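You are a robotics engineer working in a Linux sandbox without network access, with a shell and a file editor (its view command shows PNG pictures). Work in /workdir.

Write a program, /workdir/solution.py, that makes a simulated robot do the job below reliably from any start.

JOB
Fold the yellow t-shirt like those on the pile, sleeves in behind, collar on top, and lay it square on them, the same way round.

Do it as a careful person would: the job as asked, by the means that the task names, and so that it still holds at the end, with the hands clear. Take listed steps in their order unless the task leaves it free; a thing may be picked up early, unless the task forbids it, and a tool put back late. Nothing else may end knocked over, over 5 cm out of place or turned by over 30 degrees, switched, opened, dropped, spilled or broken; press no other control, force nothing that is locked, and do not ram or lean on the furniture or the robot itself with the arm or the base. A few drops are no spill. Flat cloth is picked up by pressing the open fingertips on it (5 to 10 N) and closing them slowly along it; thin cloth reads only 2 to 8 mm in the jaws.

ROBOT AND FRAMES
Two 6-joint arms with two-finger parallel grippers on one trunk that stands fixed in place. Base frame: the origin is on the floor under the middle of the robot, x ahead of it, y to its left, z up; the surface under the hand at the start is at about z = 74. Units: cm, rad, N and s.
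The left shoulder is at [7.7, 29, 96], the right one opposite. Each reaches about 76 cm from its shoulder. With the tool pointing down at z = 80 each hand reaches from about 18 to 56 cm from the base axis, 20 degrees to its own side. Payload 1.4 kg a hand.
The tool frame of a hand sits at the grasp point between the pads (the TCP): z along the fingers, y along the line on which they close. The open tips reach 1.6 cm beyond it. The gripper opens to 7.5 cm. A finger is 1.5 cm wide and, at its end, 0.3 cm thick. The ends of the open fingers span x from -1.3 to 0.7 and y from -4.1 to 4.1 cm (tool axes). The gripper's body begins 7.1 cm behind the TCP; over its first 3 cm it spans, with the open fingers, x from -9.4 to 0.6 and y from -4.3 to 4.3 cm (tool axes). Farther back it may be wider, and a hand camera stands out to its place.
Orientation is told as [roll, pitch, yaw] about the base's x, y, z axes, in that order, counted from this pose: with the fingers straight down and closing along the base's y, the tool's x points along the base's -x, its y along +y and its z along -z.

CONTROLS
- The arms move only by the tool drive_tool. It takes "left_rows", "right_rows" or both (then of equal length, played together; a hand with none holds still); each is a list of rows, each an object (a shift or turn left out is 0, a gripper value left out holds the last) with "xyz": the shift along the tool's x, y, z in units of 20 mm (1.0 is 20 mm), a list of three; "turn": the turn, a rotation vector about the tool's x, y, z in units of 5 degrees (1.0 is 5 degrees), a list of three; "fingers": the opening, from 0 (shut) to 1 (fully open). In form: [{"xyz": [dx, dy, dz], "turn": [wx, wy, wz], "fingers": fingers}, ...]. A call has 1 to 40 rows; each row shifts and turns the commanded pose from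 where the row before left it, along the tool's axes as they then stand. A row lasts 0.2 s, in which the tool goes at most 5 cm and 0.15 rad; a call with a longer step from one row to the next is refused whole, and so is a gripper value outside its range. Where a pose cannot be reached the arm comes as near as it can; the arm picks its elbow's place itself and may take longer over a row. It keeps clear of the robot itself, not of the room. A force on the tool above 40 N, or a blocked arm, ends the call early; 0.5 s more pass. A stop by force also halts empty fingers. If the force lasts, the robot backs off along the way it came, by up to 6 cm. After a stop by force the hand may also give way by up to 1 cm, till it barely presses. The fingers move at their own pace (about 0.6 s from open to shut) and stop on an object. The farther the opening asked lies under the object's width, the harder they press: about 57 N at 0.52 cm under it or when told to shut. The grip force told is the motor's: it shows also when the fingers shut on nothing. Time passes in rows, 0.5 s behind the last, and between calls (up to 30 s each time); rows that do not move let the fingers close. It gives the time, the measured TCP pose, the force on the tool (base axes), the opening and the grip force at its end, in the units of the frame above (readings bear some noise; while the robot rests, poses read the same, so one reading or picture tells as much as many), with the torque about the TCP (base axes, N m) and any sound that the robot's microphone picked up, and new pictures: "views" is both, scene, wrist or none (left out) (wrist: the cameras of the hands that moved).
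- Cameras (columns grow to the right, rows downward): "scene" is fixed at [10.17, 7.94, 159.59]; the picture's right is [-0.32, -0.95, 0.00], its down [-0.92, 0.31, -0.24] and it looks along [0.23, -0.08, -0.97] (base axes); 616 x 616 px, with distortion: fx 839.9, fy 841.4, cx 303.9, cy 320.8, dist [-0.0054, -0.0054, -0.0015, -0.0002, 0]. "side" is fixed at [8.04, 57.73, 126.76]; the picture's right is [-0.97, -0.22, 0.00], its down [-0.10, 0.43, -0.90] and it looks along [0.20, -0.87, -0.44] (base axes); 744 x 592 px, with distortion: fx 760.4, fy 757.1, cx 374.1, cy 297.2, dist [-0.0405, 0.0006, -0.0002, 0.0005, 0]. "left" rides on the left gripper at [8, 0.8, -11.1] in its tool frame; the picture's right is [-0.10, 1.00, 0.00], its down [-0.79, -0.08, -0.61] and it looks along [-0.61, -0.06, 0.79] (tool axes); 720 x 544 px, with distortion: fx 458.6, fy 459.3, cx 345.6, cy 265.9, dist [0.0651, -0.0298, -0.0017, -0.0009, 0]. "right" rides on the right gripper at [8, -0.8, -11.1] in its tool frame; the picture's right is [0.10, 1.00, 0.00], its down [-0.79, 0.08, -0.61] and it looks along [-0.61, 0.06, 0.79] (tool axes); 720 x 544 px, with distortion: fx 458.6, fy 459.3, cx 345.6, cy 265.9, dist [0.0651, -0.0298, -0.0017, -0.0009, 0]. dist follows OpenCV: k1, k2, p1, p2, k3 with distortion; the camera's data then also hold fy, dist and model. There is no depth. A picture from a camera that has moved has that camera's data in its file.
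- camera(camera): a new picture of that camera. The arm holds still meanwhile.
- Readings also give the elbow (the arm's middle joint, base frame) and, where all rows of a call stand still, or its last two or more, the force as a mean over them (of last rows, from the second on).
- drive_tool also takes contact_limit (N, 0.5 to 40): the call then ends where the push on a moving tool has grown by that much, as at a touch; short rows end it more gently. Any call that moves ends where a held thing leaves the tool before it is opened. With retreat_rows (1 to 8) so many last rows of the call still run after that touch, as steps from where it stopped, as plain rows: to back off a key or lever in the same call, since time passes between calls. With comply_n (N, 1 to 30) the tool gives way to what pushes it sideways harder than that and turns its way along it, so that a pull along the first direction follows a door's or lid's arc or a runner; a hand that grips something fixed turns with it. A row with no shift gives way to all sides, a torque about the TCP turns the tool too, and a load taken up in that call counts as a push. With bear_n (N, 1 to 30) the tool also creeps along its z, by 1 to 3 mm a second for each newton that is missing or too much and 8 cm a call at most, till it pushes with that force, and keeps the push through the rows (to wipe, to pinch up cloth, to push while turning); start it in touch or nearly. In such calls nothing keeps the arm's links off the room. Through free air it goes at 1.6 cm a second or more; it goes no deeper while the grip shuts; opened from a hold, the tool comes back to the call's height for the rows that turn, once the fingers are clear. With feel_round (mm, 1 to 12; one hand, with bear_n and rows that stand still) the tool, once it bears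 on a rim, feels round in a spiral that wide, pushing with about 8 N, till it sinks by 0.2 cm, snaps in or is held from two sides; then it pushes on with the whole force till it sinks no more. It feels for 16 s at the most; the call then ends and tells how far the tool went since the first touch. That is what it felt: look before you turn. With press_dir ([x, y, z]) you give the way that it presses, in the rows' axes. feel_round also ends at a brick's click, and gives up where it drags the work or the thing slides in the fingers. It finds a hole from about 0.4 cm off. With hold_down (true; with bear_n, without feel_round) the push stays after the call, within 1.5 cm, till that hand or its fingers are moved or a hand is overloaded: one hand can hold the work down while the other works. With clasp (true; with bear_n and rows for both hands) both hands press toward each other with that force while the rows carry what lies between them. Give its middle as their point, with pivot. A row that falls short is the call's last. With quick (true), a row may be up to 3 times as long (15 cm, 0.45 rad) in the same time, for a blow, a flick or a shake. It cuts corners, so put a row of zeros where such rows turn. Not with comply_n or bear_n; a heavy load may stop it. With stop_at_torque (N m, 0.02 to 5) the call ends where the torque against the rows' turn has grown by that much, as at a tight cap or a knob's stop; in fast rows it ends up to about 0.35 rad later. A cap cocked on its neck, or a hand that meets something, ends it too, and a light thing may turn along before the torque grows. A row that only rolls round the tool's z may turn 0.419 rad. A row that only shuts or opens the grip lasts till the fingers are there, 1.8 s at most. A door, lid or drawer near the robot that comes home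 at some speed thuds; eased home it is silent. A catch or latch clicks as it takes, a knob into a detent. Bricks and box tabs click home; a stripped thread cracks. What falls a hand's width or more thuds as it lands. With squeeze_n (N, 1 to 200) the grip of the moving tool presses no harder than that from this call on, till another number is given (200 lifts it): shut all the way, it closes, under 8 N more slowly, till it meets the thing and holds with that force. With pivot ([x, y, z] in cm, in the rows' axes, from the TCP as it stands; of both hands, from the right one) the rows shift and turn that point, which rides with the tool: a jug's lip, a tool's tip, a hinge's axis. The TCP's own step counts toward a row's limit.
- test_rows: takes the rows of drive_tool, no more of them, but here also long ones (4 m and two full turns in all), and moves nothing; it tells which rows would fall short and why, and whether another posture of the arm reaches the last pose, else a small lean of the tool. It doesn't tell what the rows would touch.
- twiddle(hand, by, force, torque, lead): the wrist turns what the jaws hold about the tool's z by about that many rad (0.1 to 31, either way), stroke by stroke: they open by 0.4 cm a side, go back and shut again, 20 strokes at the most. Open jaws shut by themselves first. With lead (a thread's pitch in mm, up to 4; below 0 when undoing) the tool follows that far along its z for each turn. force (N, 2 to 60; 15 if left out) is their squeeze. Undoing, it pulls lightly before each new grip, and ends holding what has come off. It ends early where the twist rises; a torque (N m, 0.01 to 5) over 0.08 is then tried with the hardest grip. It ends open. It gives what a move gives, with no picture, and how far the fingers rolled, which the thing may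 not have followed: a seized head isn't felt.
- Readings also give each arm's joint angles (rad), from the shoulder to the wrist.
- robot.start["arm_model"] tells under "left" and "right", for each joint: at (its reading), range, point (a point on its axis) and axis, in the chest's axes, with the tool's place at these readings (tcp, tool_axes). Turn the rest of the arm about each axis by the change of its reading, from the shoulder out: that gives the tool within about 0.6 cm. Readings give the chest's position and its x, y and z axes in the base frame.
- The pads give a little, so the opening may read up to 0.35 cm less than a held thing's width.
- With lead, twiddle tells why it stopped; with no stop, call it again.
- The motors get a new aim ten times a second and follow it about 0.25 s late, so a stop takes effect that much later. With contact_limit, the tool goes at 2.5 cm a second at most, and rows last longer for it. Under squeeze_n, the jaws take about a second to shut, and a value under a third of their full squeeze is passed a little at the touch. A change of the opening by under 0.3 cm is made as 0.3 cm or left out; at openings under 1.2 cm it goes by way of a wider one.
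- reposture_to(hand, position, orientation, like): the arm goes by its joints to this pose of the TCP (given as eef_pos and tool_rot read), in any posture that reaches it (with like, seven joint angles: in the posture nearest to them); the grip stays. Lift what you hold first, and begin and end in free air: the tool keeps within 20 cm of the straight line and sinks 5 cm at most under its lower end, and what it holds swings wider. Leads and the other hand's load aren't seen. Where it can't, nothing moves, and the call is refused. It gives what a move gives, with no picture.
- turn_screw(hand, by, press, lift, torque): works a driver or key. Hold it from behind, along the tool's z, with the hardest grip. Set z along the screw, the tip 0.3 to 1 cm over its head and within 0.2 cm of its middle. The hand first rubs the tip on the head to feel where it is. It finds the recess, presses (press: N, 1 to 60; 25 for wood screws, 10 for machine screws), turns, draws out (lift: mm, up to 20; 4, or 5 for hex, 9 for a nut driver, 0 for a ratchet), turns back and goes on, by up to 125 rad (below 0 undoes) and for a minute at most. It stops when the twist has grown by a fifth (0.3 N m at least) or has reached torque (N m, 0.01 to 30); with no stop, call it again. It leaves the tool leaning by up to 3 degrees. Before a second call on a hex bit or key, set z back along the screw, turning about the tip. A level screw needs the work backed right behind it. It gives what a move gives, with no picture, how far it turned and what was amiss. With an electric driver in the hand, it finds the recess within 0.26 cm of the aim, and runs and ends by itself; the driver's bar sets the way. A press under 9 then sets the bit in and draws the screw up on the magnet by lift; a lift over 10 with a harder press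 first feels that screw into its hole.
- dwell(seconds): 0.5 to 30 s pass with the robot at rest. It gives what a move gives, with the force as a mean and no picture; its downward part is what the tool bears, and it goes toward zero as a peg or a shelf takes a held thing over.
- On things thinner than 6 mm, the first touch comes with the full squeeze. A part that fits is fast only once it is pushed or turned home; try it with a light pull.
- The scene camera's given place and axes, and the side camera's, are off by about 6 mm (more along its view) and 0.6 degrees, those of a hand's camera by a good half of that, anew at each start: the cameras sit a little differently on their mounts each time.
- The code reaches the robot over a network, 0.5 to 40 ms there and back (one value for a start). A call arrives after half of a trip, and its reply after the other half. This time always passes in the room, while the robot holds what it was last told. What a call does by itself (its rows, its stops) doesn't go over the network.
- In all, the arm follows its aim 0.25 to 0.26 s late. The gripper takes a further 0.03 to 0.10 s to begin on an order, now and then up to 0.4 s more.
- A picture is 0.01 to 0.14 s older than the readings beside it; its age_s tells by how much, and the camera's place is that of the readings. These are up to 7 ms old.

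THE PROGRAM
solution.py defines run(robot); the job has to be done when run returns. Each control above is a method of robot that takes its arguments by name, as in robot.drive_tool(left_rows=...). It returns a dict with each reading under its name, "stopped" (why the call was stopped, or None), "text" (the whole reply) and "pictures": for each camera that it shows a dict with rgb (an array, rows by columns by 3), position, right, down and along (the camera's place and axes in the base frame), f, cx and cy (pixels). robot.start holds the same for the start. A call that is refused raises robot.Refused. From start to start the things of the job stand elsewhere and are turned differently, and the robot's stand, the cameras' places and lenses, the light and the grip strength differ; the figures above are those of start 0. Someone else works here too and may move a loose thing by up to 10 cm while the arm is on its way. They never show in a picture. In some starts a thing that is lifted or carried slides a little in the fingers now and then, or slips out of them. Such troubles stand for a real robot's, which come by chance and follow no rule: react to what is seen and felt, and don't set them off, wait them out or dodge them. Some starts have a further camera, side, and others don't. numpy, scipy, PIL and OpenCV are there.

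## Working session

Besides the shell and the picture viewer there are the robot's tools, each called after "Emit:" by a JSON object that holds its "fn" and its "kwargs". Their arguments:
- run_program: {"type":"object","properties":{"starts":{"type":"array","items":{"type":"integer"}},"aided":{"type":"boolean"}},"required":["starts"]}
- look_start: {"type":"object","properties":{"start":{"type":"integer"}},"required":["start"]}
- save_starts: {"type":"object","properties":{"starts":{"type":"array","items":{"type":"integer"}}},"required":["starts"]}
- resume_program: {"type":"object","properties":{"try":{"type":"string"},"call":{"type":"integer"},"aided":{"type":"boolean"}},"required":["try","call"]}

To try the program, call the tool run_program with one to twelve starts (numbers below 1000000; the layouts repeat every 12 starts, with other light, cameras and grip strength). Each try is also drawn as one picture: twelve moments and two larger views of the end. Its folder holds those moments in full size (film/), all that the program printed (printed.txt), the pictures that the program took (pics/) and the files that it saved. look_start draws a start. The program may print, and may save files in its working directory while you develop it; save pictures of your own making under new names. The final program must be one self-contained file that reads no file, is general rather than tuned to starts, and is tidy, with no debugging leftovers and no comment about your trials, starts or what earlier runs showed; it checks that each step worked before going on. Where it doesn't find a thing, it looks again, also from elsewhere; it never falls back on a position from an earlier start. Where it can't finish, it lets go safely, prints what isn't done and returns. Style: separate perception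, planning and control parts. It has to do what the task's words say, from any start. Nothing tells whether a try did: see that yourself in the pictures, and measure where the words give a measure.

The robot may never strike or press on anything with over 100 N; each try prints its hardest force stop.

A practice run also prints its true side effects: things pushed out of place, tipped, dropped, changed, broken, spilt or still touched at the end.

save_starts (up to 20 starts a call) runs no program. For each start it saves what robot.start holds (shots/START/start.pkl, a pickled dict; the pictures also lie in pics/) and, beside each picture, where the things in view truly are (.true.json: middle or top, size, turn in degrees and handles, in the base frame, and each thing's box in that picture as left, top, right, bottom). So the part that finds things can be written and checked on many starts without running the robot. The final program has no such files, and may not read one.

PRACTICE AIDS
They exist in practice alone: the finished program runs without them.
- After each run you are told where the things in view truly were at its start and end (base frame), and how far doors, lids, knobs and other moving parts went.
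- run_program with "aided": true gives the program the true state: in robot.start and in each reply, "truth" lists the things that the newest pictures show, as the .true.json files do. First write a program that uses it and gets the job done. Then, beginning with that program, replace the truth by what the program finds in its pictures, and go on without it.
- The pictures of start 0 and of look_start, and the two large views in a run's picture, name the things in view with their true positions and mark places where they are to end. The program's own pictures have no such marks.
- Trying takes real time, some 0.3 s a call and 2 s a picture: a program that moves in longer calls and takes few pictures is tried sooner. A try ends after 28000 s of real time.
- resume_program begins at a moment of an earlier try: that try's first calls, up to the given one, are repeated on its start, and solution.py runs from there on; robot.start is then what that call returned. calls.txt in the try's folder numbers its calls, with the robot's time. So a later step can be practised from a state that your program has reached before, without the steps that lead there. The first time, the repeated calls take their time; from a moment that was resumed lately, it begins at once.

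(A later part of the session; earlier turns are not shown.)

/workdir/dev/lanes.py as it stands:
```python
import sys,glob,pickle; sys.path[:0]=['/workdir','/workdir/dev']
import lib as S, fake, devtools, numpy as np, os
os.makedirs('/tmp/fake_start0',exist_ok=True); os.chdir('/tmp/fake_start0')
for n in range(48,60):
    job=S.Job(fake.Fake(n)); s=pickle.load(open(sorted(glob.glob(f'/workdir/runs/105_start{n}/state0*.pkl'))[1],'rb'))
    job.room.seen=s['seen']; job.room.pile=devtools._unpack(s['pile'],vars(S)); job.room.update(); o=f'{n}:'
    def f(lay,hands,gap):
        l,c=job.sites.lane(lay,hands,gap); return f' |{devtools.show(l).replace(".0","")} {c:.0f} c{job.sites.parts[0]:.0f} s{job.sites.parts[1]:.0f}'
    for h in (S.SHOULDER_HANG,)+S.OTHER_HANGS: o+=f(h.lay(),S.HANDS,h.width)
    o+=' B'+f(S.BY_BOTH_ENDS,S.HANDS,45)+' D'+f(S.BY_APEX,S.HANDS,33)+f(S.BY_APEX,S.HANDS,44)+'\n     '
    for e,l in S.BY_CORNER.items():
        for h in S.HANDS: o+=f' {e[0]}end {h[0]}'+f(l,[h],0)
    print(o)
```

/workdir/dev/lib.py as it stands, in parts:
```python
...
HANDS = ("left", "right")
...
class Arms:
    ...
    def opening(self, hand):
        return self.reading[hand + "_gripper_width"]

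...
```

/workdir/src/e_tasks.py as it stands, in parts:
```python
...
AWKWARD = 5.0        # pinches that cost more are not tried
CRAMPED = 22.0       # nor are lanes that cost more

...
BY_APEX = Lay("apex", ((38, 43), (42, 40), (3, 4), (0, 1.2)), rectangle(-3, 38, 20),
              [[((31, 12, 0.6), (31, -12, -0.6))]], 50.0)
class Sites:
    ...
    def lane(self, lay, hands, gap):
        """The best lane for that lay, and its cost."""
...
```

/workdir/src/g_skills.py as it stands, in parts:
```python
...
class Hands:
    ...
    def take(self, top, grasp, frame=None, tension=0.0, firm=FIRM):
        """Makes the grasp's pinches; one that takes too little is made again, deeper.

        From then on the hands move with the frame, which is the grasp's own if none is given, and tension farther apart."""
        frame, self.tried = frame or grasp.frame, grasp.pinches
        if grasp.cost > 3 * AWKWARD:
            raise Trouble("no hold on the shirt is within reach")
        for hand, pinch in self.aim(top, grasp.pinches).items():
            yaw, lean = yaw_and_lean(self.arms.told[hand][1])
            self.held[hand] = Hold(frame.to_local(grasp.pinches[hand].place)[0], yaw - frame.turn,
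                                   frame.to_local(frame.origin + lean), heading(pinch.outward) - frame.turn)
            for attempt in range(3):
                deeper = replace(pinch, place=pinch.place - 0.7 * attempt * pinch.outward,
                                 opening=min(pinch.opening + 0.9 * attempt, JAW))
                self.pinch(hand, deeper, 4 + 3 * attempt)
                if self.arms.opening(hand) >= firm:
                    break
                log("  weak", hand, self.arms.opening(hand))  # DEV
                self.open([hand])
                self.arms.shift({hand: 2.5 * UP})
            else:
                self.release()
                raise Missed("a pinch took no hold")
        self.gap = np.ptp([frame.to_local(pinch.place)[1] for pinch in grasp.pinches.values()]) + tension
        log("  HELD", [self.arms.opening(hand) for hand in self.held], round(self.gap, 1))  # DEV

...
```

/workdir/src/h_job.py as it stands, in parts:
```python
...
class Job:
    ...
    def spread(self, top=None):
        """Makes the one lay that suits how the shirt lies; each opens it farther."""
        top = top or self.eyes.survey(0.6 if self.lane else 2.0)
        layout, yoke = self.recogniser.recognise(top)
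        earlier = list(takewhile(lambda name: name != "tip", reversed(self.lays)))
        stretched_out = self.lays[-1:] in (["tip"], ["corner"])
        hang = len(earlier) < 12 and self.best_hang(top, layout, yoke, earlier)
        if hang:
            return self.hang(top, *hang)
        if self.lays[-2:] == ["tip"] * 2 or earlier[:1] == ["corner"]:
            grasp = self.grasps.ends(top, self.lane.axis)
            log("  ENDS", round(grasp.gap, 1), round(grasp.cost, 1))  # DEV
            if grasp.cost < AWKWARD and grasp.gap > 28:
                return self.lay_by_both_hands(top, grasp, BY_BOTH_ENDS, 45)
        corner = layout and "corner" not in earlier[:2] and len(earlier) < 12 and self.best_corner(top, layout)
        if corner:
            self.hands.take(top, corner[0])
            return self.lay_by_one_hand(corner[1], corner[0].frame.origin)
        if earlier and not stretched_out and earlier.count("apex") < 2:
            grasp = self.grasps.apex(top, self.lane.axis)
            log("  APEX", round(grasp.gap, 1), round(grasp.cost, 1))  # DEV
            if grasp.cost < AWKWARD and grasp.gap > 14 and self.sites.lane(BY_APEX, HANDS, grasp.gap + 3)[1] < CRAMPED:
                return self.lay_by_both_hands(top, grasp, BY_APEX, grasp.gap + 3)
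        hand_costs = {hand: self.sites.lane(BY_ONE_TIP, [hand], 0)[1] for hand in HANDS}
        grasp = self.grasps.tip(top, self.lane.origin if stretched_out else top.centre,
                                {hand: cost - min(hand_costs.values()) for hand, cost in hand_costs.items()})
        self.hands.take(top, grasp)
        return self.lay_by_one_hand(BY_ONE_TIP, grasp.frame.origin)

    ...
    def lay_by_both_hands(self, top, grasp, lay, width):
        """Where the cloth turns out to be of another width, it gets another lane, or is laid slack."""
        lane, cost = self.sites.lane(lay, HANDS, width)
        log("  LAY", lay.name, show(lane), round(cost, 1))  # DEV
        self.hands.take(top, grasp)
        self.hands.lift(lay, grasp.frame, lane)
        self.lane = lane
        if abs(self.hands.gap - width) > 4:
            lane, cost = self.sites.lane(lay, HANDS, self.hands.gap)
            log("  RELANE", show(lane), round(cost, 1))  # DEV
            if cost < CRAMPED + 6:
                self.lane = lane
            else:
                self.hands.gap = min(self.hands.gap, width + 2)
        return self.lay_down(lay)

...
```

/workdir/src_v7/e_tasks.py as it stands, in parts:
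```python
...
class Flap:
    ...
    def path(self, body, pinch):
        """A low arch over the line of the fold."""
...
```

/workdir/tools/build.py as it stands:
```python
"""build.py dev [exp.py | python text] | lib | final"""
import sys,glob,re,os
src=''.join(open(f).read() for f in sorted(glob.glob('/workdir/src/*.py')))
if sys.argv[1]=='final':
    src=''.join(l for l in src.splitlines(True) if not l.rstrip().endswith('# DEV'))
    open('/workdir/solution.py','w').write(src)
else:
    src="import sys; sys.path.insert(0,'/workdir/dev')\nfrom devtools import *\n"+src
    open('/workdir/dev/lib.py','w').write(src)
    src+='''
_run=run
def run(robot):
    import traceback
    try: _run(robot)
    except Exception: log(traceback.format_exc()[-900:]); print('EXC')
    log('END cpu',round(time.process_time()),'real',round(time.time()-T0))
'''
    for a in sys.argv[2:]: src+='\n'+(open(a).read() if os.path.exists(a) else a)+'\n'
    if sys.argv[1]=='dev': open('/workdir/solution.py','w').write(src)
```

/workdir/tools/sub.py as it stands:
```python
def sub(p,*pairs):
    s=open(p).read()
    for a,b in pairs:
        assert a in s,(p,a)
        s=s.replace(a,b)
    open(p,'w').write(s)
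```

```bash
cd /workdir && python3 tools/build.py lib && time python3 dev/lanes.py 2>&1 | tail -30
```

```text
48: |(28.5,1.5,0) 3 c0 s2 |(25.5,-1.5,0) 1 c0 s0 |(25.5,3,0) 7 c0 s6 |(25.5,-3,0) 7 c0 s6 B |(27,6,0) 1 c0 s0 D |(25.5,0,0) 1 c0 s0 |(25.5,0,0) 1 c0 s0
      lend l |(25.5,33,300) 1 c0 s0 lend r |(27,13.5,310) 1 c0 s0 rend l |(25.5,-12,50) 1 c0 s0 rend r |(27,-16.5,70) 1 c0 s0
49: |(28.5,12,0) 4 c0 s3 |(25.5,12,0) 1 c0 s0 |(25.5,9,0) 9 c0 s8 |(24,12,350) 19 c2 s11 B |(27,16.5,0) 1 c0 s1 D |(27,12,355) 2 c0 s0 |(25.5,15,0) 2 c0 s1
      lend l |(25.5,33,300) 1 c0 s0 lend r |(34.5,27,300) 1 c0 s0 rend l |(28.5,-3,60) 1 c0 s0 rend r |(27,-7.5,90) 11 c0 s0
50: |(28.5,10.5,0) 3 c0 s2 |(25.5,7.5,0) 1 c0 s0 |(25.5,6,5) 7 c0 s5 |(24,10.5,350) 16 c1 s8 B |(27,13.5,0) 1 c0 s0 D |(25.5,7.5,0) 1 c0 s0 |(27,12,355) 1 c0 s0
      lend l |(25.5,33,300) 1 c0 s0 lend r |(30,18,310) 1 c0 s0 rend l |(25.5,-4.5,60) 1 c0 s0 rend r |(30,-10.5,90) 5 c1 s1
51: |(28.5,7.5,0) 3 c0 s2 |(25.5,3,0) 1 c0 s0 |(25.5,3,0) 7 c0 s6 |(25.5,0,0) 12 c1 s10 B |(27,9,0) 1 c0 s0 D |(25.5,4.5,0) 2 c0 s0 |(25.5,4.5,0) 1 c0 s0
      lend l |(33,36,290) 1 c0 s0 lend r |(31.5,21,300) 1 c0 s0 rend l |(33,-10.5,60) 1 c0 s0 rend r |(33,-13.5,90) 1 c0 s0
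52: |(28.5,-1.5,0) 3 c0 s2 |(25.5,1.5,0) 1 c0 s0 |(25.5,3,0) 7 c0 s6 |(25.5,-3,0) 7 c0 s6 B |(27,1.5,0) 1 c0 s0 D |(25.5,0,0) 1 c0 s0 |(25.5,0,0) 1 c0 s0
      lend l |(31.5,27,300) 1 c0 s0 lend r |(31.5,19.5,300) 1 c0 s0 rend l |(33,-10.5,60) 1 c0 s0 rend r |(33,-18,70) 1 c0 s0
53: |(28.5,1.5,0) 3 c0 s2 |(25.5,-1.5,0) 1 c0 s0 |(25.5,3,0) 7 c0 s6 |(25.5,-3,0) 7 c0 s6 B |(27,3,0) 1 c0 s0 D |(25.5,0,0) 1 c0 s0 |(25.5,0,0) 1 c0 s0
      lend l |(27,27,300) 1 c0 s0 lend r |(27,12,310) 1 c0 s0 rend l |(28.5,-13.5,60) 1 c0 s0 rend r |(27,-19.5,50) 1 c0 s0
54: |(33,9,355) 4 c0 s3 |(30,12,0) 1 c0 s0 |(27,7.5,0) 12 c3 s7 |(25.5,12,350) 31 c13 s14 B |(31.5,18,355) 1 c0 s1 D |(31.5,12,355) 3 c0 s1 |(30,12,0) 2 c0 s1
      lend l |(37.5,36,280) 1 c0 s0 lend r |(36,33,290) 1 c0 s0 rend l |(39,-1.5,70) 1 c0 s0 rend r |(31.5,-13.5,80) 14 c11 s0
55: |(28.5,9,0) 3 c0 s2 |(25.5,9,0) 1 c0 s0 |(25.5,6,5) 7 c0 s5 |(24,10.5,350) 15 c0 s8 B |(27,13.5,0) 1 c0 s0 D |(25.5,7.5,0) 1 c0 s0 |(27,12,355) 1 c0 s0
      lend l |(25.5,33,300) 1 c0 s0 lend r |(30,18,310) 1 c0 s0 rend l |(25.5,-6,60) 1 c0 s0 rend r |(30,-10.5,90) 2 c0 s0
56: |(28.5,9,0) 3 c0 s2 |(25.5,9,0) 1 c0 s0 |(25.5,6,5) 7 c0 s5 |(24,10.5,350) 16 c2 s8 B |(27,13.5,0) 1 c0 s0 D |(27,12,355) 2 c0 s0 |(27,12,355) 1 c0 s0
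      lend l |(33,36,290) 1 c0 s0 lend r |(33,30,290) 1 c0 s0 rend l |(33,-4.5,60) 1 c0 s0 rend r |(33,-12,90) 2 c1 s0
57: |(33,9,355) 4 c0 s3 |(30,9,0) 1 c0 s0 |(27,6,0) 9 c1 s7 |(25.5,12,350) 24 c6 s14 B |(30,13.5,0) 1 c0 s0 D |(30,6,0) 2 c0 s1 |(30,9,0) 2 c0 s1
      lend l |(36,31.5,290) 1 c0 s0 lend r |(37.5,28.5,290) 1 c0 s0 rend l |(40.5,-7.5,70) 1 c0 s0 rend r |(36,-12,90) 8 c2 s1
58: |(37.5,24,345) 10 c2 s7 |(36,28.5,345) 5 c1 s2 |(31.5,28.5,340) 33 c8 s17 |(30,27,330) 85 c32 s35 B |(33,33,355) 10 c7 s3 D |(33,-10.5,5) 25 c20 s2 |(31.5,30,350) 25 c13 s3
      lend l |(43.5,48,270) 1 c0 s0 lend r |(37.5,37.5,310) 36 c21 s1 rend l |(42,9,80) 1 c0 s0 rend r |(30,-13.5,70) 78 c71 s0
59: |(28.5,19.5,0) 5 c0 s4 |(25.5,16.5,0) 1 c0 s0 |(25.5,19.5,355) 16 c0 s12 |(24,13.5,350) 22 c1 s14 B |(28.5,27,5) 9 c1 s1 D |(24,24,0) 7 c1 s1 |(24,21,5) 11 c0 s1
      lend l |(25.5,36,290) 1 c0 s0 lend r |(31.5,36,280) 1 c0 s0 rend l |(28.5,-1.5,60) 1 c0 s0 rend r |(34.5,-12,90) 4 c2 s0
real	0m35.808s
user	0m31.022s
sys	0m4.750s
```

```bash
cd /workdir && python3 tools/build.py dev "CFG['max_t']=1100" && grep -E "SURVEY|LAY|TROUBLE" runs/105_start59/log.txt | cut -c1-70 | head -60
```

```text
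  SURVEY 1 area 274 t 4.3 cpu 2 real 9
  SURVEY 2 area 292 t 80.8 cpu 13 real 110
  SURVEY 3 area 271 t 86.9 cpu 14 real 117
  LAY tip (25.5,36.0,290)
  SURVEY 4 area 316 t 115.0 cpu 17 real 264
  LAY tip (25.5,36.0,290)
  SURVEY 5 area 451 t 143.7 cpu 21 real 389
  LAY ends (28.5,27.0,5) 9.3
  SURVEY 6 area 767 t 191.0 cpu 28 real 607
  LAY apex (24.0,24.0,0) 7.7
  SURVEY 7 area 896 t 236.0 cpu 34 real 822
  LAY hem (25.5,13.5,0) 1.0
  SURVEY 8 area 1013 t 288.5 cpu 40 real 1002
  LAY side (25.5,16.5,355) 16.6
  SURVEY 9 area 1109 t 355.7 cpu 47 real 1243
  LAY side (25.5,18.0,350) 9.9
  SURVEY 10 area 1177 t 400.9 cpu 52 real 1407
  LAY apex (24.0,24.0,0) 9.4
  SURVEY 11 area 740 t 451.2 cpu 62 real 1589
  LAY tip (25.5,36.0,290)
  SURVEY 12 area 596 t 482.1 cpu 65 real 1686
  LAY tip (25.5,36.0,290)
  SURVEY 13 area 492 t 509.4 cpu 68 real 1782
  LAY ends (28.5,27.0,5) 9.3
  SURVEY 14 area 697 t 554.7 cpu 73 real 1952
  LAY side (25.5,18.0,350) 9.9
  SURVEY 15 area 984 t 603.0 cpu 79 real 2103
  LAY side (25.5,18.0,350) 9.9
  SURVEY 16 area 1072 t 653.1 cpu 85 real 2255
  LAY apex (24.0,24.0,0) 8.0
  SURVEY 17 area 725 t 700.5 cpu 91 real 2425
  LAY apex (27.0,33.0,345) 10.1
  SURVEY 18 area 1062 t 753.5 cpu 96 real 2586
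  LAY side (25.5,18.0,350) 9.9
  SURVEY 19 area 1126 t 808.9 cpu 103 real 2735
  LAY side (25.5,16.5,355) 16.6
  SURVEY 20 area 1112 t 857.5 cpu 110 real 2868
  LAY hem (25.5,13.5,0) 1.0
  TROUBLE a move ended early: stopped in row 10 (right hand): the forc
  SURVEY 21 area 1100 t 896.4 cpu 115 real 2943
  LAY tip (25.5,36.0,290)
  SURVEY 22 area 473 t 925.2 cpu 119 real 3021
  LAY tip (25.5,36.0,290)
  SURVEY 23 area 463 t 953.5 cpu 123 real 3103
  LAY ends (28.5,27.0,5) 9.3
  SURVEY 24 area 841 t 1002.0 cpu 130 real 3254
  LAY side (25.5,18.0,350) 9.9
  SURVEY 25 area 1138 t 1055.3 cpu 138 real 3402
  LAY side (25.5,16.5,355) 16.6
  SURVEY 26 area 1111 t 1100.9 cpu 144 real 3512
  LAY apex (24.0,24.0,0) 8.5
```

```bash
cd /workdir && python3 - <<'E'
import sys; sys.path.insert(0,'tools')
from sub import sub
sub('src/e_tasks.py',("CRAMPED = 22.0       # nor are lanes that cost more","CRAMPED = 14.0       # nor are lanes that cost more, if there is another way"))
sub('src/h_job.py',("if cost < CRAMPED + 6:","if cost < 2 * CRAMPED:"),("self.sites.lane(BY_APEX, HANDS, grasp.gap + 3)[1] < CRAMPED:","self.sites.lane(BY_APEX, HANDS, grasp.gap + 3)[1] < CRAMPED:"))
E
python3 tools/build.py dev "CFG['max_t']=1100" && (time python3 dev/replay.py 105 59 7 11 2>&1 | grep -vE "^t=|close|pinch|HELD|GAP" | cut -c1-170 | head -70)
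```

```text
--- top 7
  SEEN ('(31.6,26.6,175) folds[(3, 8.9)] misfit 0.49', -1) (41.0,38.3,170) 0.37 -1
  option hem 0.7 -6 0.94
  option side 1.6 -75 0.96
  option side 72.9 65 1.04
  LAY hem (25.5,16.5,0) 1.1
  RELANE (25.5,16.5,0) 1.0
--- top 8
  SEEN ('(41.6,12.8,359) folds[(272, 13.8)] misfit 0.98', -1) (40.7,14.2,7) 0.22 -1
  option hem 50.1 -179 0.99
  option side 39.7 108 0.77
  corner [-19.   14.1] left 0.0 -3.7
  corner [-19.   14.1] right 0.3 -3.3
  corner [  7.5 -22.4] left 0.0 -3.7
  corner [-19.  -14.1] left 0.1 4.4
  corner [-19.  -14.1] right 1.1 7.3
  LAY corner (28.5,-1.5,60)
--- top 9
  SEEN ('(36.5,10.3,65) folds[(120, 14.7)] misfit 0.52', -1) (36.4,10.4,65) 0.13 -1
  option shoulders 5.8 -115 1.0
  option side 1.7 -46 1.06
  ENDS 33.6 0.2
  LAY ends (28.5,27.0,5) 9.3
  violation 5.0
  violation 5.0
  violation 5.0
  SHORTER 1.0
--- top 10
  SEEN ('(38.7,18.7,71) folds[(98, 16.4)] misfit 0.58', 1) (38.7,18.8,70) 0.21 1
  option shoulders 50.6 70 1.02
  option hem 16.4 70 1.01
  option side 69.8 141 1.07
  APEX 29.9 1.2
  LAY apex (24.0,24.0,0) 7.4
  RELANE (24.0,21.0,5) 11.5
  violation 2.61
  violation 2.61
--- top 11
  SEEN ('(26.1,28.1,44) folds[(139, 3.7)] misfit 0.43', -1) (25.7,28.6,45) 0.16 -1
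  option shoulders 84.2 -137 1.02
  option side 1.8 -61 0.94
  corner [-19.   14.1] left 0.2 -3.6
  corner [-19.   14.1] right 0.2 -3.4
  corner [  7.5 -22.4] left 0.1 -3.6
  corner [ 7.5 22.4] left 0.1 4.5
  corner [ 7.5 22.4] right 0.5 5.1
  LAY corner (28.5,-1.5,60)
real	0m27.783s
user	0m27.655s
sys	0m1.457s
```

```bash
cd /workdir && (time python3 dev/replay.py 105 48 9 14 2>&1 | grep -vE "^t=|close|HELD|GAP" | cut -c1-170 | head -70); grep -E "SURVEY|STEP" runs/105_start48/log.txt | cut -c1-50 | tail -20
```

```text
--- top 9
  FLAT (42.0,4.4,184) folds[] misfit 0.57 [48. 24.] None
  AGAIN 0.28 39.0
  option shoulders 0.4 1 1.04
  LAY shoulders (28.5,1.5,0) 2.8
  pinch {'left': (array([28.8, 14.8]), 0.0, array([-3., -5.])), 'right': (array([29., -9.]), 0.0, array([-2.,  5.]))} 0.36
  RELANE (28.5,1.5,0) 2.7
--- top 10
  FLAT (42.0,2.1,181) folds[] misfit 0.25 [40. 37.] None
  WIDTHS 18.5/17.2 20.6/20.6 14.3/16.8 14.2/14.2 14.2/14.1 14.0/14.4
  FLAP [ 8.2 20.5] 8.1 SleeveFlap
  pinch {'right': (array([ 34. , -16.5]), 0.0, array([-24.,  -0.]))} 0.19
--- top 11
  WIDTHS 8.6/17.2 8.2/20.6 8.1/16.8 8.2/14.2 8.1/14.3 7.9/14.4
  FLAP [  7.3 -20.5] 8.1 SleeveFlap
  pinch {'left': (array([34.5, 20.3]), 0.0, array([0., 0.]))} 0.01
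--- top 12
  WIDTHS 9.0/8.7 8.9/8.8 8.7/9.3 8.5/9.7 8.2/10.1 8.0/10.7
  STRIP (42.4,2.5,184) size [38.7 18.5] h0.6 fill 0.95 stray 0.9
  pinch {'left': (array([27.6,  7.7]), -1.0, array([-10., -35.])), 'right': (array([27.5, -5. ]), 10.0, array([-4., 12.]))} 1.06
  HALVE (27.6,1.3,4) held [14.9  0.2] hem [-5.8 -2.3] 16.4
--- top 13
TROUBLE the shirt is not in sight
--- top 14
  SEEN None (47.1,10.8,274) 0.33 1
  pinch {'right': (array([55.1, -3.1]), -10.0, array([15., 26.]))} 0.39
  LAY tip (27.0,13.5,310)
  SURVEY 5 area 477 t 151.2 cpu 20 real 368
STEP spread t 189.4 call 136
  SURVEY 6 area 588 t 195.5 cpu 25 real 559
STEP check_flat t 232.8 call 164
  SURVEY 7 area 950 t 237.0 cpu 29 real 766
STEP spread t 278.3 call 188
  SURVEY 8 area 1126 t 282.7 cpu 34 real 978
STEP check_flat t 322.8 call 211
  SURVEY 9 area 1104 t 327.4 cpu 40 real 1186
STEP check_flat t 367.7 call 234
  SURVEY 10 area 1133 t 371.5 cpu 43 real 1365
STEP fold_sides t 389.8 call 248
  SURVEY 11 area 873 t 394.0 cpu 44 real 1429
STEP fold_sides t 411.7 call 262
  SURVEY 12 area 679 t 415.8 cpu 46 real 1496
STEP lay_on_pile t 451.6 call 282
  SURVEY 13 area 301 t 469.6 cpu 50 real 1700
  SURVEY 14 area 350 t 473.8 cpu 51 real 1704
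STEP inspect t 512.6 call 315
  SURVEY 15 area 328 t 540.0 cpu 57 real 1997
real	0m13.824s
user	0m13.942s
sys	0m0.848s
```

```bash
cd /workdir && sed -i 's/^step=getattr(job,s\[.step.\])/job.find_pile=lambda near: k.__setitem__(0,k[0]+1)\nstep=getattr(job,s["step"])/' dev/replay.py && (python3 dev/replay.py 105 48 12 15 2>&1 | grep -vE "^t=|close" | cut -c1-170 | head -40); python3 -m pyflakes solution.py 2>&1 | grep -v "may be undefined" | head
```

```text
--- top 12
  WIDTHS 9.0/8.7 8.9/8.8 8.7/9.3 8.5/9.7 8.2/10.1 8.0/10.7
  STRIP (42.4,2.5,184) size [38.7 18.5] h0.6 fill 0.95 stray 0.9
  pinch {'left': (array([27.6,  7.7]), -1.0, array([-10., -35.])), 'right': (array([27.5, -5. ]), 10.0, array([-4., 12.]))} 1.06
  HELD [0.3, 0.3] 14.2
  HALVE (27.6,1.3,4) held [14.9  0.2] hem [-5.9 -2.3] 16.4
--- top 14
  PACKET (47.2,2.2,5) size [19.8 18.9] h1.5 fill 0.94 stray 0.4 [-0.1  0.3]
  overhang [ 3.  -0.4] bites [5.7 3.7]
  pinch {'left': (array([51.3,  6.4]), 0.0, array([  1., -14.])), 'right': (array([52.1, -3.2]), -2.0, array([11., 15.]))} 0.13
  weak left 0.3
  weak left 0.3
  weak left 0.3
TROUBLE a pinch took no hold
--- top 15
  SEEN None (41.0,-27.4,253) 0.36 1
TROUBLE no hold on the shirt is within reach
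python3.13: No module named pyflakes
```

```bash
cd /workdir && for d in runs/10[2-5]_start*; do grep -A14 "PACKET" $d/log.txt | grep -E "HELD|FINAL|weak" | tr '\n' ' ' | sed "s|^|$(basename $d) |"; grep FINAL $d/log.txt | sed 's/.*edges/edges/' | cut -c1-10 | tr '\n' ' '; echo; done | grep HELD
```

```text
102_start43   HELD [0.55, 0.42] 12.1   FINAL (3 
103_start43   HELD [0.55, 0.21] 12.1   FINAL (3 
104_start43   HELD [0.55, 0.31] 12.1   FINAL (3 
105_start48   HELD [0.67, 0.5] 13.8 edges 0.5  
105_start49   HELD [0.16] 0.0 
105_start50   HELD [0.68, 0.53] 12.7 edges 2.2  
105_start51   HELD [0.75, 0.36] 13.6 edges 3.3  
105_start52   HELD [0.62, 0.62] 13.2   HELD [0.65, 0.78] 12.2 edges 2.8  edges 1.0  
105_start53   HELD [0.65, 0.6] 13.2 edges 1.5  
105_start54   HELD [0.58, 0.5] 12.7   HELD [0.67, 0.66] 12.2 edges 4.1  edges 1.5  
105_start55   HELD [0.82, 0.72] 12.0 edges 2.0  
105_start56   HELD [0.7, 0.67] 12.3 edges 1.5  
105_start58   HELD [0.69] 0.0 
```

```bash
cd /workdir && python3 - <<'E'
import sys; sys.path.insert(0,'tools')
from sub import sub
sub('src/g_skills.py',("if self.arms.opening(hand) >= firm:","if self.arms.opening(hand) >= (firm if attempt < 2 else self.FIRM):"))
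E
python3 tools/build.py dev "CFG['max_t']=1050" && (python3 dev/replay.py 105 48 12 15 2>&1 | grep -vE "^t=|close" | cut -c1-170 | tail -12); cp -r src src_v9; df -h /workdir | tail -1
```

```text
--- top 14
  PACKET (47.2,2.2,5) size [19.8 18.9] h1.5 fill 0.94 stray 0.4 [-0.1  0.3]
  overhang [ 3.  -0.4] bites [5.7 3.7]
  pinch {'left': (array([51.3,  6.4]), 0.0, array([  1., -14.])), 'right': (array([52.1, -3.2]), -2.0, array([11., 15.]))} 0.13
  weak left 0.3
  weak left 0.3
  weak right 0.3
  weak right 0.3
  HELD [0.3, 0.3] 12.0
--- top 15
  FINAL (37.2,-35.4,342) size [18.7 18.6] h8.5 fill 0.95 stray 0.3 [-0.1  0. ] 1.0 edges 0.5 [-0.2  0.5]
  UNCOVERED -0.0
/dev/vda        252G  7.9G   74G  10% /
```

Emit:
{"fn": "run_program", "kwargs": {"starts": [60,61,62,63,64,65,66,67,68,69,70,71], "aided": true}}

```text
start 60: the program ran to its end; ended at 572 s after 380 calls; force stops 0; side effects: none; picture: runs/106_start60/film.png
truly, at the start (base frame, cm): yellow t-shirt middle [37.7, 0.4, 76.2], its own corners (two of the hem, then the upper outer ends) [[34.4, -6.0, 75.7], [33.4, -3.0, 74.1], [39.1, -2.1, 74.1], [28.6, 7.7, 74.1]], the middle of its top edge [40.2, 3.3, 74.4], 23% lying open; folded red t-shirt middle [37.9, -35.3, 79.1], turned -109.0 degrees; folded white t-shirt middle [37.4, -36.0, 77.0], turned -108.0 degrees; folded blue t-shirt middle [38.0, -35.6, 75.0], turned -110.0 degrees
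truly, at the end (base frame, cm): yellow t-shirt middle [36.6, -35.2, 81.5], its own corners (two of the hem, then the upper outer ends) [[44.8, -34.0, 80.7], [40.5, -40.9, 80.6], [42.1, -32.8, 81.8], [40.0, -34.9, 81.0]], the middle of its top edge [44.2, -41.1, 80.2], 27% lying open; folded red t-shirt middle [37.9, -35.3, 79.1], turned -109.0 degrees; folded white t-shirt middle [37.4, -36.0, 77.0], turned -108.0 degrees; folded blue t-shirt middle [38.0, -35.6, 75.0], turned -110.0 degrees; twine spool middle [35.8, -79.5, 77.7], turned -90.0 degrees; clothes basket middle [63.8, -46.5, 78.2], turned -90.0 degrees

start 61: the program ran to its end; ended at 999 s after 613 calls; force stops 0; side effects: none; picture: runs/106_start61/film.png
truly, at the start (base frame, cm): yellow t-shirt middle [38.3, 8.4, 76.2], its own corners (two of the hem, then the upper outer ends) [[33.2, 3.2, 75.7], [33.1, 6.4, 74.1], [38.9, 5.5, 74.1], [31.7, 18.0, 74.1]], the middle of its top edge [41.5, 10.4, 74.4], 23% lying open; folded red t-shirt middle [33.9, -22.0, 79.1], turned -93.0 degrees; folded white t-shirt middle [33.8, -22.7, 77.0], turned -92.0 degrees; folded blue t-shirt middle [34.3, -22.1, 75.0], turned -95.0 degrees
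truly, at the end (base frame, cm): yellow t-shirt middle [33.1, -21.7, 81.5], its own corners (two of the hem, then the upper outer ends) [[40.6, -14.9, 80.5], [39.0, -26.6, 80.9], [37.7, -29.0, 81.3], [32.7, -21.2, 80.6]], the middle of its top edge [42.9, -19.9, 80.4], 29% lying open; folded red t-shirt middle [33.9, -22.1, 79.1], turned -93.0 degrees; folded white t-shirt middle [33.8, -22.7, 77.0], turned -92.0 degrees; twine spool middle [40.8, -64.5, 77.7], turned -90.0 degrees; folded blue t-shirt middle [34.3, -22.1, 75.0], turned -95.0 degrees; spool carrier middle [50.3, -64.5, 75.0], turned -90.0 degrees

start 62: the program ran to its end; ended at 1064 s after 635 calls; force stops 0; side effects: none; picture: runs/106_start62/film.png
truly, at the start (base frame, cm): yellow t-shirt middle [36.7, 1.5, 76.2], its own corners (two of the hem, then the upper outer ends) [[32.2, -4.2, 75.7], [31.8, -1.0, 74.1], [37.6, -1.3, 74.1], [29.4, 10.5, 74.1]], the middle of its top edge [39.8, 3.7, 74.4], 23% lying open; folded red t-shirt middle [31.5, -24.2, 79.1], turned -86.0 degrees; folded white t-shirt middle [31.4, -24.6, 77.0], turned -85.0 degrees; folded blue t-shirt middle [32.0, -24.2, 75.0], turned -88.0 degrees
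truly, at the end (base frame, cm): yellow t-shirt middle [41.5, 11.1, 74.5], its own corners (two of the hem, then the upper outer ends) [[60.3, 26.6, 75.2], [60.8, 0.2, 74.2], [36.0, -7.9, 74.1], [32.0, 29.6, 74.7]], the middle of its top edge [25.3, 10.3, 74.2], 88% lying open; folded red t-shirt middle [31.5, -24.2, 79.1], turned -86.0 degrees; folded white t-shirt middle [31.4, -24.6, 77.0], turned -85.0 degrees; folded blue t-shirt middle [32.0, -24.2, 75.0], turned -88.0 degrees

start 63: the program ran to its end; ended at 1062 s after 652 calls; force stops 0; side effects: none; picture: runs/106_start63/film.png
truly, at the start (base frame, cm): yellow t-shirt middle [43.5, 0.5, 76.2], its own corners (two of the hem, then the upper outer ends) [[36.8, -2.3, 75.7], [38.0, 0.7, 74.1], [43.0, -2.4, 74.1], [41.3, 11.9, 74.1]], the middle of its top edge [47.3, 1.0, 74.4], 23% lying open; folded red t-shirt middle [40.1, -31.5, 79.1], turned -122.0 degrees; folded white t-shirt middle [39.1, -32.0, 77.0], turned -120.0 degrees; folded blue t-shirt middle [39.9, -31.6, 75.0], turned -123.0 degrees
truly, at the end (base frame, cm): yellow t-shirt middle [39.4, -31.0, 81.4], its own corners (two of the hem, then the upper outer ends) [[49.7, -24.7, 80.5], [42.2, -40.7, 80.7], [42.2, -34.9, 80.6], [42.3, -30.1, 80.6]], the middle of its top edge [48.2, -33.8, 80.4], 28% lying open; folded red t-shirt middle [40.3, -31.4, 79.1], turned -121.0 degrees; folded white t-shirt middle [39.2, -32.0, 77.0], turned -120.0 degrees; folded blue t-shirt middle [39.9, -31.6, 75.0], turned -123.0 degrees; clothes basket middle [73.8, -46.5, 78.2], turned -90.0 degrees; twine spool middle [45.8, -79.5, 77.7], turned -90.0 degrees

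start 64: the program ran to its end; ended at 948 s after 610 calls; force stops 0; side effects: none; picture: runs/106_start64/film.png
truly, at the start (base frame, cm): yellow t-shirt middle [45.9, -14.9, 76.2], its own corners (two of the hem, then the upper outer ends) [[39.6, -18.5, 75.7], [40.5, -15.4, 74.1], [45.8, -17.8, 74.1], [42.4, -3.8, 74.1]], the middle of its top edge [49.6, -14.0, 74.4], 23% lying open; folded red t-shirt middle [36.3, -36.4, 79.1], turned -85.0 degrees; folded white t-shirt middle [36.2, -36.8, 77.0], turned -84.0 degrees; folded blue t-shirt middle [36.8, -36.3, 75.0], turned -87.0 degrees
truly, at the end (base frame, cm): yellow t-shirt middle [35.3, -36.9, 81.6], its own corners (two of the hem, then the upper outer ends) [[39.0, -26.9, 81.9], [44.6, -43.0, 81.3], [35.1, -34.0, 81.0], [34.3, -33.0, 81.6]], the middle of its top edge [44.4, -34.0, 80.8], 28% lying open; folded red t-shirt middle [36.3, -36.4, 79.1], turned -85.0 degrees; folded white t-shirt middle [36.2, -36.8, 77.0], turned -84.0 degrees; folded blue t-shirt middle [36.8, -36.3, 75.0], turned -87.0 degrees

start 65: the program ran to its end; ended at 1023 s after 638 calls; force stops 0; side effects: none; picture: runs/106_start65/film.png
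truly, at the start (base frame, cm): yellow t-shirt middle [38.1, -11.4, 76.2], its own corners (two of the hem, then the upper outer ends) [[31.6, -14.7, 75.7], [32.6, -11.6, 74.1], [37.8, -14.3, 74.1], [35.1, -0.2, 74.1]], the middle of its top edge [41.9, -10.6, 74.4], 24% lying open; folded red t-shirt middle [29.7, -39.1, 79.1], turned -88.0 degrees; folded white t-shirt middle [29.7, -39.6, 77.0], turned -87.0 degrees; folded blue t-shirt middle [30.2, -39.1, 75.0], turned -90.0 degrees
truly, at the end (base frame, cm): yellow t-shirt middle [29.4, -39.2, 81.6], its own corners (two of the hem, then the upper outer ends) [[36.1, -33.5, 81.8], [34.1, -41.9, 80.9], [33.5, -44.8, 81.6], [26.4, -30.1, 79.5]], the middle of its top edge [38.4, -39.5, 80.3], 29% lying open; folded red t-shirt middle [29.7, -39.1, 79.1], turned -88.0 degrees; folded white t-shirt middle [29.7, -39.6, 77.0], turned -87.0 degrees; folded blue t-shirt middle [30.2, -39.1, 75.0], turned -90.0 degrees

start 66: the program ran to its end; ended at 475 s after 308 calls; force stops 0; side effects: none; picture: runs/106_start66/film.png
truly, at the start (base frame, cm): yellow t-shirt middle [45.7, -0.8, 76.2], its own corners (two of the hem, then the upper outer ends) [[38.6, -2.6, 75.7], [40.2, 0.2, 74.1], [44.8, -3.5, 74.1], [45.1, 10.9, 74.1]], the middle of its top edge [49.5, -0.8, 74.4], 23% lying open; folded red t-shirt middle [50.0, -23.7, 79.1], turned -111.0 degrees; folded white t-shirt middle [49.4, -24.3, 77.0], turned -110.0 degrees; folded blue t-shirt middle [50.1, -24.0, 75.0], turned -113.0 degrees
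truly, at the end (base frame, cm): yellow t-shirt middle [50.0, -22.8, 81.4], its own corners (two of the hem, then the upper outer ends) [[59.3, -17.7, 80.8], [52.9, -27.9, 80.8], [49.4, -29.2, 81.6], [51.5, -25.1, 80.6]], the middle of its top edge [60.1, -24.5, 80.2], 30% lying open; folded red t-shirt middle [50.0, -23.7, 79.1], turned -111.0 degrees; folded white t-shirt middle [49.4, -24.3, 77.0], turned -110.0 degrees; folded blue t-shirt middle [50.1, -23.9, 75.0], turned -113.0 degrees

start 67: the program ran to its end; ended at 567 s after 380 calls; force stops 0; side effects: none; picture: runs/106_start67/film.png
truly, at the start (base frame, cm): yellow t-shirt middle [30.5, -6.0, 76.2], its own corners (two of the hem, then the upper outer ends) [[24.7, -10.3, 75.7], [25.1, -7.1, 74.1], [30.7, -8.8, 74.1], [25.7, 4.6, 74.1]], the middle of its top edge [34.1, -4.5, 74.4], 23% lying open; folded red t-shirt middle [32.5, -25.4, 79.1], turned -91.0 degrees; folded white t-shirt middle [32.5, -26.1, 77.0], turned -90.0 degrees; folded blue t-shirt middle [33.0, -25.5, 75.0], turned -93.0 degrees
truly, at the end (base frame, cm): yellow t-shirt middle [30.8, -25.3, 81.7], its own corners (two of the hem, then the upper outer ends) [[37.8, -22.7, 81.5], [36.9, -32.1, 80.7], [32.7, -22.2, 82.6], [31.8, -22.1, 81.0]], the middle of its top edge [40.0, -26.0, 80.2], 26% lying open; folded red t-shirt middle [32.5, -25.4, 79.1], turned -91.0 degrees; folded white t-shirt middle [32.5, -26.1, 77.0], turned -90.0 degrees; folded blue t-shirt middle [33.0, -25.5, 75.0], turned -93.0 degrees; twine spool middle [35.8, -79.5, 77.7], turned -90.0 degrees; clothes basket middle [63.8, -46.5, 78.2], turned -90.0 degrees

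start 68: the program ran to its end; ended at 532 s after 340 calls; force stops 0; side effects: none; picture: runs/106_start68/film.png
truly, at the start (base frame, cm): yellow t-shirt middle [40.1, 8.4, 76.2], its own corners (two of the hem, then the upper outer ends) [[35.5, 2.8, 75.7], [35.2, 5.9, 74.1], [41.0, 5.6, 74.1], [32.8, 17.4, 74.1]], the middle of its top edge [43.2, 10.6, 74.4], 23% lying open; folded red t-shirt middle [47.6, -25.7, 79.1], turned -97.0 degrees; folded white t-shirt middle [47.4, -26.4, 77.0], turned -96.0 degrees; folded blue t-shirt middle [47.9, -25.8, 75.0], turned -99.0 degrees
truly, at the end (base frame, cm): yellow t-shirt middle [47.3, -26.3, 81.4], its own corners (two of the hem, then the upper outer ends) [[54.7, -22.2, 81.3], [53.3, -32.6, 81.1], [50.7, -34.1, 81.1], [49.0, -24.7, 80.6]], the middle of its top edge [56.5, -27.4, 80.3], 30% lying open; folded red t-shirt middle [47.6, -25.6, 79.1], turned -97.0 degrees; folded white t-shirt middle [47.4, -26.3, 77.0], turned -96.0 degrees; folded blue t-shirt middle [47.9, -25.8, 75.0], turned -98.0 degrees; twine spool middle [45.8, -69.5, 77.7], turned -90.0 degrees

start 69: the program ran to its end; ended at 1063 s after 656 calls; force stops 0; side effects: none; picture: runs/106_start69/film.png
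truly, at the start (base frame, cm): yellow t-shirt middle [52.8, 6.5, 76.2], its own corners (two of the hem, then the upper outer ends) [[46.9, 2.3, 75.7], [47.4, 5.5, 74.1], [52.9, 3.6, 74.1], [48.2, 17.1, 74.1]], the middle of its top edge [56.4, 7.8, 74.4], 23% lying open; folded red t-shirt middle [43.4, -25.6, 79.1], turned -90.0 degrees; folded white t-shirt middle [43.4, -26.2, 77.0], turned -89.0 degrees; folded blue t-shirt middle [43.9, -25.7, 75.0], turned -91.0 degrees
truly, at the end (base frame, cm): yellow t-shirt middle [47.3, 7.1, 74.5], its own corners (two of the hem, then the upper outer ends) [[32.2, 18.9, 75.3], [30.0, -3.7, 77.6], [53.6, -9.0, 74.1], [59.8, 24.8, 74.2]], the middle of its top edge [64.4, 6.5, 74.2], 84% lying open; folded red t-shirt middle [43.4, -25.6, 79.1], turned -90.0 degrees; folded white t-shirt middle [43.4, -26.2, 77.0], turned -89.0 degrees; folded blue t-shirt middle [43.9, -25.7, 75.0], turned -91.0 degrees

start 70: the program ran to its end; ended at 1052 s after 690 calls; force stops 0; side effects: none; picture: runs/106_start70/film.png
truly, at the start (base frame, cm): yellow t-shirt middle [50.9, 33.1, 76.2], its own corners (two of the hem, then the upper outer ends) [[45.5, 28.3, 75.7], [45.7, 31.5, 74.1], [51.4, 30.3, 74.1], [45.0, 43.2, 74.1]], the middle of its top edge [54.3, 34.9, 74.4], 23% lying open; folded red t-shirt middle [51.7, -7.2, 79.1], turned -61.0 degrees; folded white t-shirt middle [51.8, -8.0, 77.0], turned -60.0 degrees; folded blue t-shirt middle [52.0, -7.1, 75.0], turned -63.0 degrees
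truly, at the end (base frame, cm): yellow t-shirt middle [37.1, 34.4, 75.0], its own corners (two of the hem, then the upper outer ends) [[36.7, 57.3, 74.2], [46.0, 39.1, 74.2], [28.4, 16.9, 69.4], [41.4, 47.5, 76.4]], the middle of its top edge [30.1, 28.1, 73.8], 37% lying open; folded red t-shirt middle [51.7, -7.2, 79.1], turned -61.0 degrees; folded white t-shirt middle [51.8, -8.0, 77.0], turned -60.0 degrees; folded blue t-shirt middle [52.0, -7.1, 75.0], turned -63.0 degrees

start 71: the program ran to its end; ended at 1085 s after 707 calls; force stops 0; side effects: none; picture: runs/106_start71/film.png
truly, at the start (base frame, cm): yellow t-shirt middle [30.7, 9.6, 76.2], its own corners (two of the hem, then the upper outer ends) [[27.5, 3.1, 75.7], [26.5, 6.1, 74.1], [32.2, 7.2, 74.1], [21.5, 16.7, 74.1]], the middle of its top edge [33.2, 12.5, 74.4], 24% lying open; folded red t-shirt middle [59.1, -8.7, 79.1], turned -27.0 degrees; folded white t-shirt middle [59.3, -8.9, 77.0], turned -26.0 degrees; folded blue t-shirt middle [59.0, -8.1, 75.0], turned -29.0 degrees
truly, at the end (base frame, cm): yellow t-shirt middle [41.4, 28.5, 74.5], its own corners (two of the hem, then the upper outer ends) [[46.8, 7.1, 75.5], [21.2, 13.8, 75.2], [42.8, 31.8, 74.1], [62.3, 31.9, 74.4]], the middle of its top edge [44.3, 46.7, 74.2], 80% lying open; folded red t-shirt middle [59.1, -8.7, 79.1], turned -27.0 degrees
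```

```bash
cd /workdir && L=700 python3 tools/brief.py 106; python3 tools/judge.py 106
```

```text
60: AABS@138[0.95@161]S@161[0.48@187]ff half@225 P@249~~~ !a pinch took no hold!  P@286~~~ !a pinch took no hold!  P@327 FIN size [19.4 16.1] h8.0 fill 0.90 stray 0.3 [-0.4  0. ] -3.0 edges 1.4 [ 1.7 -1.2] |t549.7 cpu 63 real 1897
61: AABKBS@185[0.32@207]fff half@249 P@269 FIN size [19.1 20.3] h8.0 fill 0.90 stray 0.7 [-0.3  0.8] 3.0 edges 2.5 [-0.8  2.7]AABKBHS@440[0.84@465]S@465[0.35@488]ffff half@544 P@564 FIN size [18.7 19.4] h8.5 fill 0.91 stray 0.2 [-0.1  0.5] 4.0 edges 1.7 [0.3 1.4] |t976.8 cpu 99 real 3344
62: AABKBDCS@240 !a move ended early: row 5 (row 5: joint ! HS@283~~~ !a pinch took no hold! DAABDDAABDDKBS@608 |t1063.9 cpu 112 real 3662
63: AABCS@162[1.49@185]HS@214[1.02@254]KBDKBDKBAABS@514[0.36@553]ff~f half@599 P@619 |t1062.1 cpu 117 real 3609
64: AABKBS@187[0.37@222]fff half@276 P@300 !the shirt is not folded neatly! AABHS@400[0.99@425]S@425[0.58@452]S@452[0.35@479]fff half@537 P@561 FIN size [19.2 17.6] h8.5 fill 0.90 stray 0.4 [-0.3 -0.4] 8.0 edges 2.2 [1.3 0.6] |t924.5 cpu 102 real 3075
65: AABS@138[0.47@161]ffff half@217 P@237 !the shirt is not folded neatly! AABHS@338[1.01@362]HS@386[0.90@410]S@410[0.52@433]S@433[0.19@456]HS@480[0.65@504]S@504[0.45@527]fff half@569 P@589 FIN size [18.6 20.7] h8.0 fill 0.89 stray 0.5 [ 0.9 -0. ] 2.0 edges 1.4 [ 0.4 -1.7] |t1003.6 cpu 109 real 3365
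66: AABS@139[0.89@174]S@174[0.55@197]fff half@239 P@259 FIN size [19.2 18. ] h8.5 fill 0.91 stray 0.4 [-0.1  0.9] 5.0 edges 1.8 [1.6 0.5] |t452.2 cpu 51 real 1512
67: AABKBS@189[0.59@216]S@216[0.37@243]fff half@299 P@323 FIN size [18.4 16.6] h8.5 fill 0.88 stray 0.6 [-0.8 -0.3] -3.0 edges 1.6 [ 0.9 -0.9] |t538.0 cpu 62 real 1791
68: AABS@137[1.72@159]HS@183[0.51@206]S@206[0.28@229]fff half@271 P@291 FIN size [18.9 19.3] h8.0 fill 0.92 stray 0.3 [0.2 0. ] 4.0 edges 1.4 [0.6 0. ] |t509.1 cpu 56 real 1805
69: AABS@137[1.99@159]DS@189[0.65@220]S@220[0.31@242]ffff half@298 P@318 FIN size [21.8 18.2] h8.0 fill 0.88 stray 0.5 [-0.6  1. ] -7.0 edges 3.4 [1.1 0.8]AABDKBDAAS@579~~~ !a pinch took no hold! BD |t1062.8 cpu 112 real 3324
70: AABAAB~~AAB~~~ !a pinch took no hold! ~~A !the shirt slipped out of the fingers! AABAAB~AABAAB |t1051.8 cpu 118 real 3069
71: AABKBS@203<< !no safe way for the arms! D<H~~~ !a pinch took no hold! KBHS@383[1.22@415]S@415[0.85@442]S@442[0.53@473]ffff half@563 P@590 !the shirt is not folded neatly! ~~~ !a pinch took no hold! AAB |t1085.0 cpu 128 real 3374
60 # 17 corners [[-10.6, -7.0], [8.4, -8.5], [8.7, 5.3], [-8.9, 8.3]] ctr [-1.3 -0.3] neck [ 7.8 -3.4] top 3.9 open 0.27 hem [[6.1, 3.5], [4.3, -4.4]] | size [19.4 16.1] h8.0 fill 0.90 stray 0.3 [-0.4  0. ] -3.0 edges 1.4 [ 1.7 -1.2]
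61 # 15 corners [[-7.1, -9.5], [5.8, -9.6], [7.6, 11.1], [-9.9, 9.2]] ctr [-0.8  0.7] neck [9.1 4.2] top 4.8 open 0.3 hem [[8.3, 9.0], [6.5, -8.7]] | size [19.1 20.3] h8.0 fill 0.90 stray 0.7 [-0.3  0.8] 3.0 edges 2.5 [-0.8  2.7]
61 # 30 corners [[-7.3, -9.9], [8.9, -6.4], [7.7, 9.2], [-10.3, 8.2]] ctr [-0.8  0.4] neck [8.9 2.7] top 3.9 open 0.29 hem [[6.3, 7.5], [5.3, -4.2]] | size [18.7 19.4] h8.5 fill 0.91 stray 0.2 [-0.1  0.5] 4.0 edges 1.7 [0.3 1.4]
64 # 28 corners [[-7.6, -10.4], [9.9, -6.0], [7.7, 8.5], [-10.5, 5.2]] ctr [-1.  -0.4] neck [8.3 1.7] top 4.2 open 0.28 hem [[3.5, 9.2], [7.7, -7.3]] | size [19.2 17.6] h8.5 fill 0.90 stray 0.4 [-0.3 -0.4] 8.0 edges 2.2 [1.3 0.6]
65 # 32 corners [[-8.1, -9.4], [8.8, -8.7], [8.3, 7.1], [-7.3, 8.8]] ctr [-0.3 -0.1] neck [ 8.7 -0.7] top 4.7 open 0.29 hem [[6.6, 5.4], [4.3, -3.0]] | size [18.6 20.7] h8.0 fill 0.89 stray 0.5 [ 0.9 -0. ] 2.0 edges 1.4 [ 0.4 -1.7]
66 # 14 corners [[-9.0, -8.5], [9.3, -6.9], [9.0, 10.4], [-8.3, 9.3]] ctr [-0.3  0.8] neck [9.7 2.9] top 3.9 open 0.3 hem [[6.5, 8.9], [4.2, -2.9]] | size [19.2 18. ] h8.5 fill 0.91 stray 0.4 [-0.1  0.9] 5.0 edges 1.8 [1.6 0.5]
67 # 16 corners [[-10.0, -7.4], [8.8, -6.6], [6.9, 7.6], [-9.3, 7.5]] ctr [-1.7  0.1] neck [ 7.5 -0.5] top 4.4 open 0.26 hem [[5.3, 2.8], [4.5, -6.6]] | size [18.4 16.6] h8.5 fill 0.88 stray 0.6 [-0.8 -0.3] -3.0 edges 1.6 [ 0.9 -0.9]
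68 # 16 corners [[-7.8, -10.1], [9.1, -9.1], [7.8, 9.3], [-9.1, 9.1]] ctr [-0.2 -0.7] neck [ 9.1 -0.7] top 4.1 open 0.3 hem [[6.6, 4.2], [6.5, -6.3]] | size [18.9 19.3] h8.0 fill 0.92 stray 0.3 [0.2 0. ] 4.0 edges 1.4 [0.6 0. ]
69 # 17 corners [[-12.7, -3.7], [8.8, -8.4], [7.9, 9.4], [-10.0, 10.2]] ctr [-2.8  1.1] neck [8.9 1.2] top 3.9 open 0.32 hem [[3.3, 4.2], [-5.0, 1.6]] | size [21.8 18.2] h8.0 fill 0.88 stray 0.5 [-0.6  1. ] -7.0 edges 3.4 [1.1 0.8]
```

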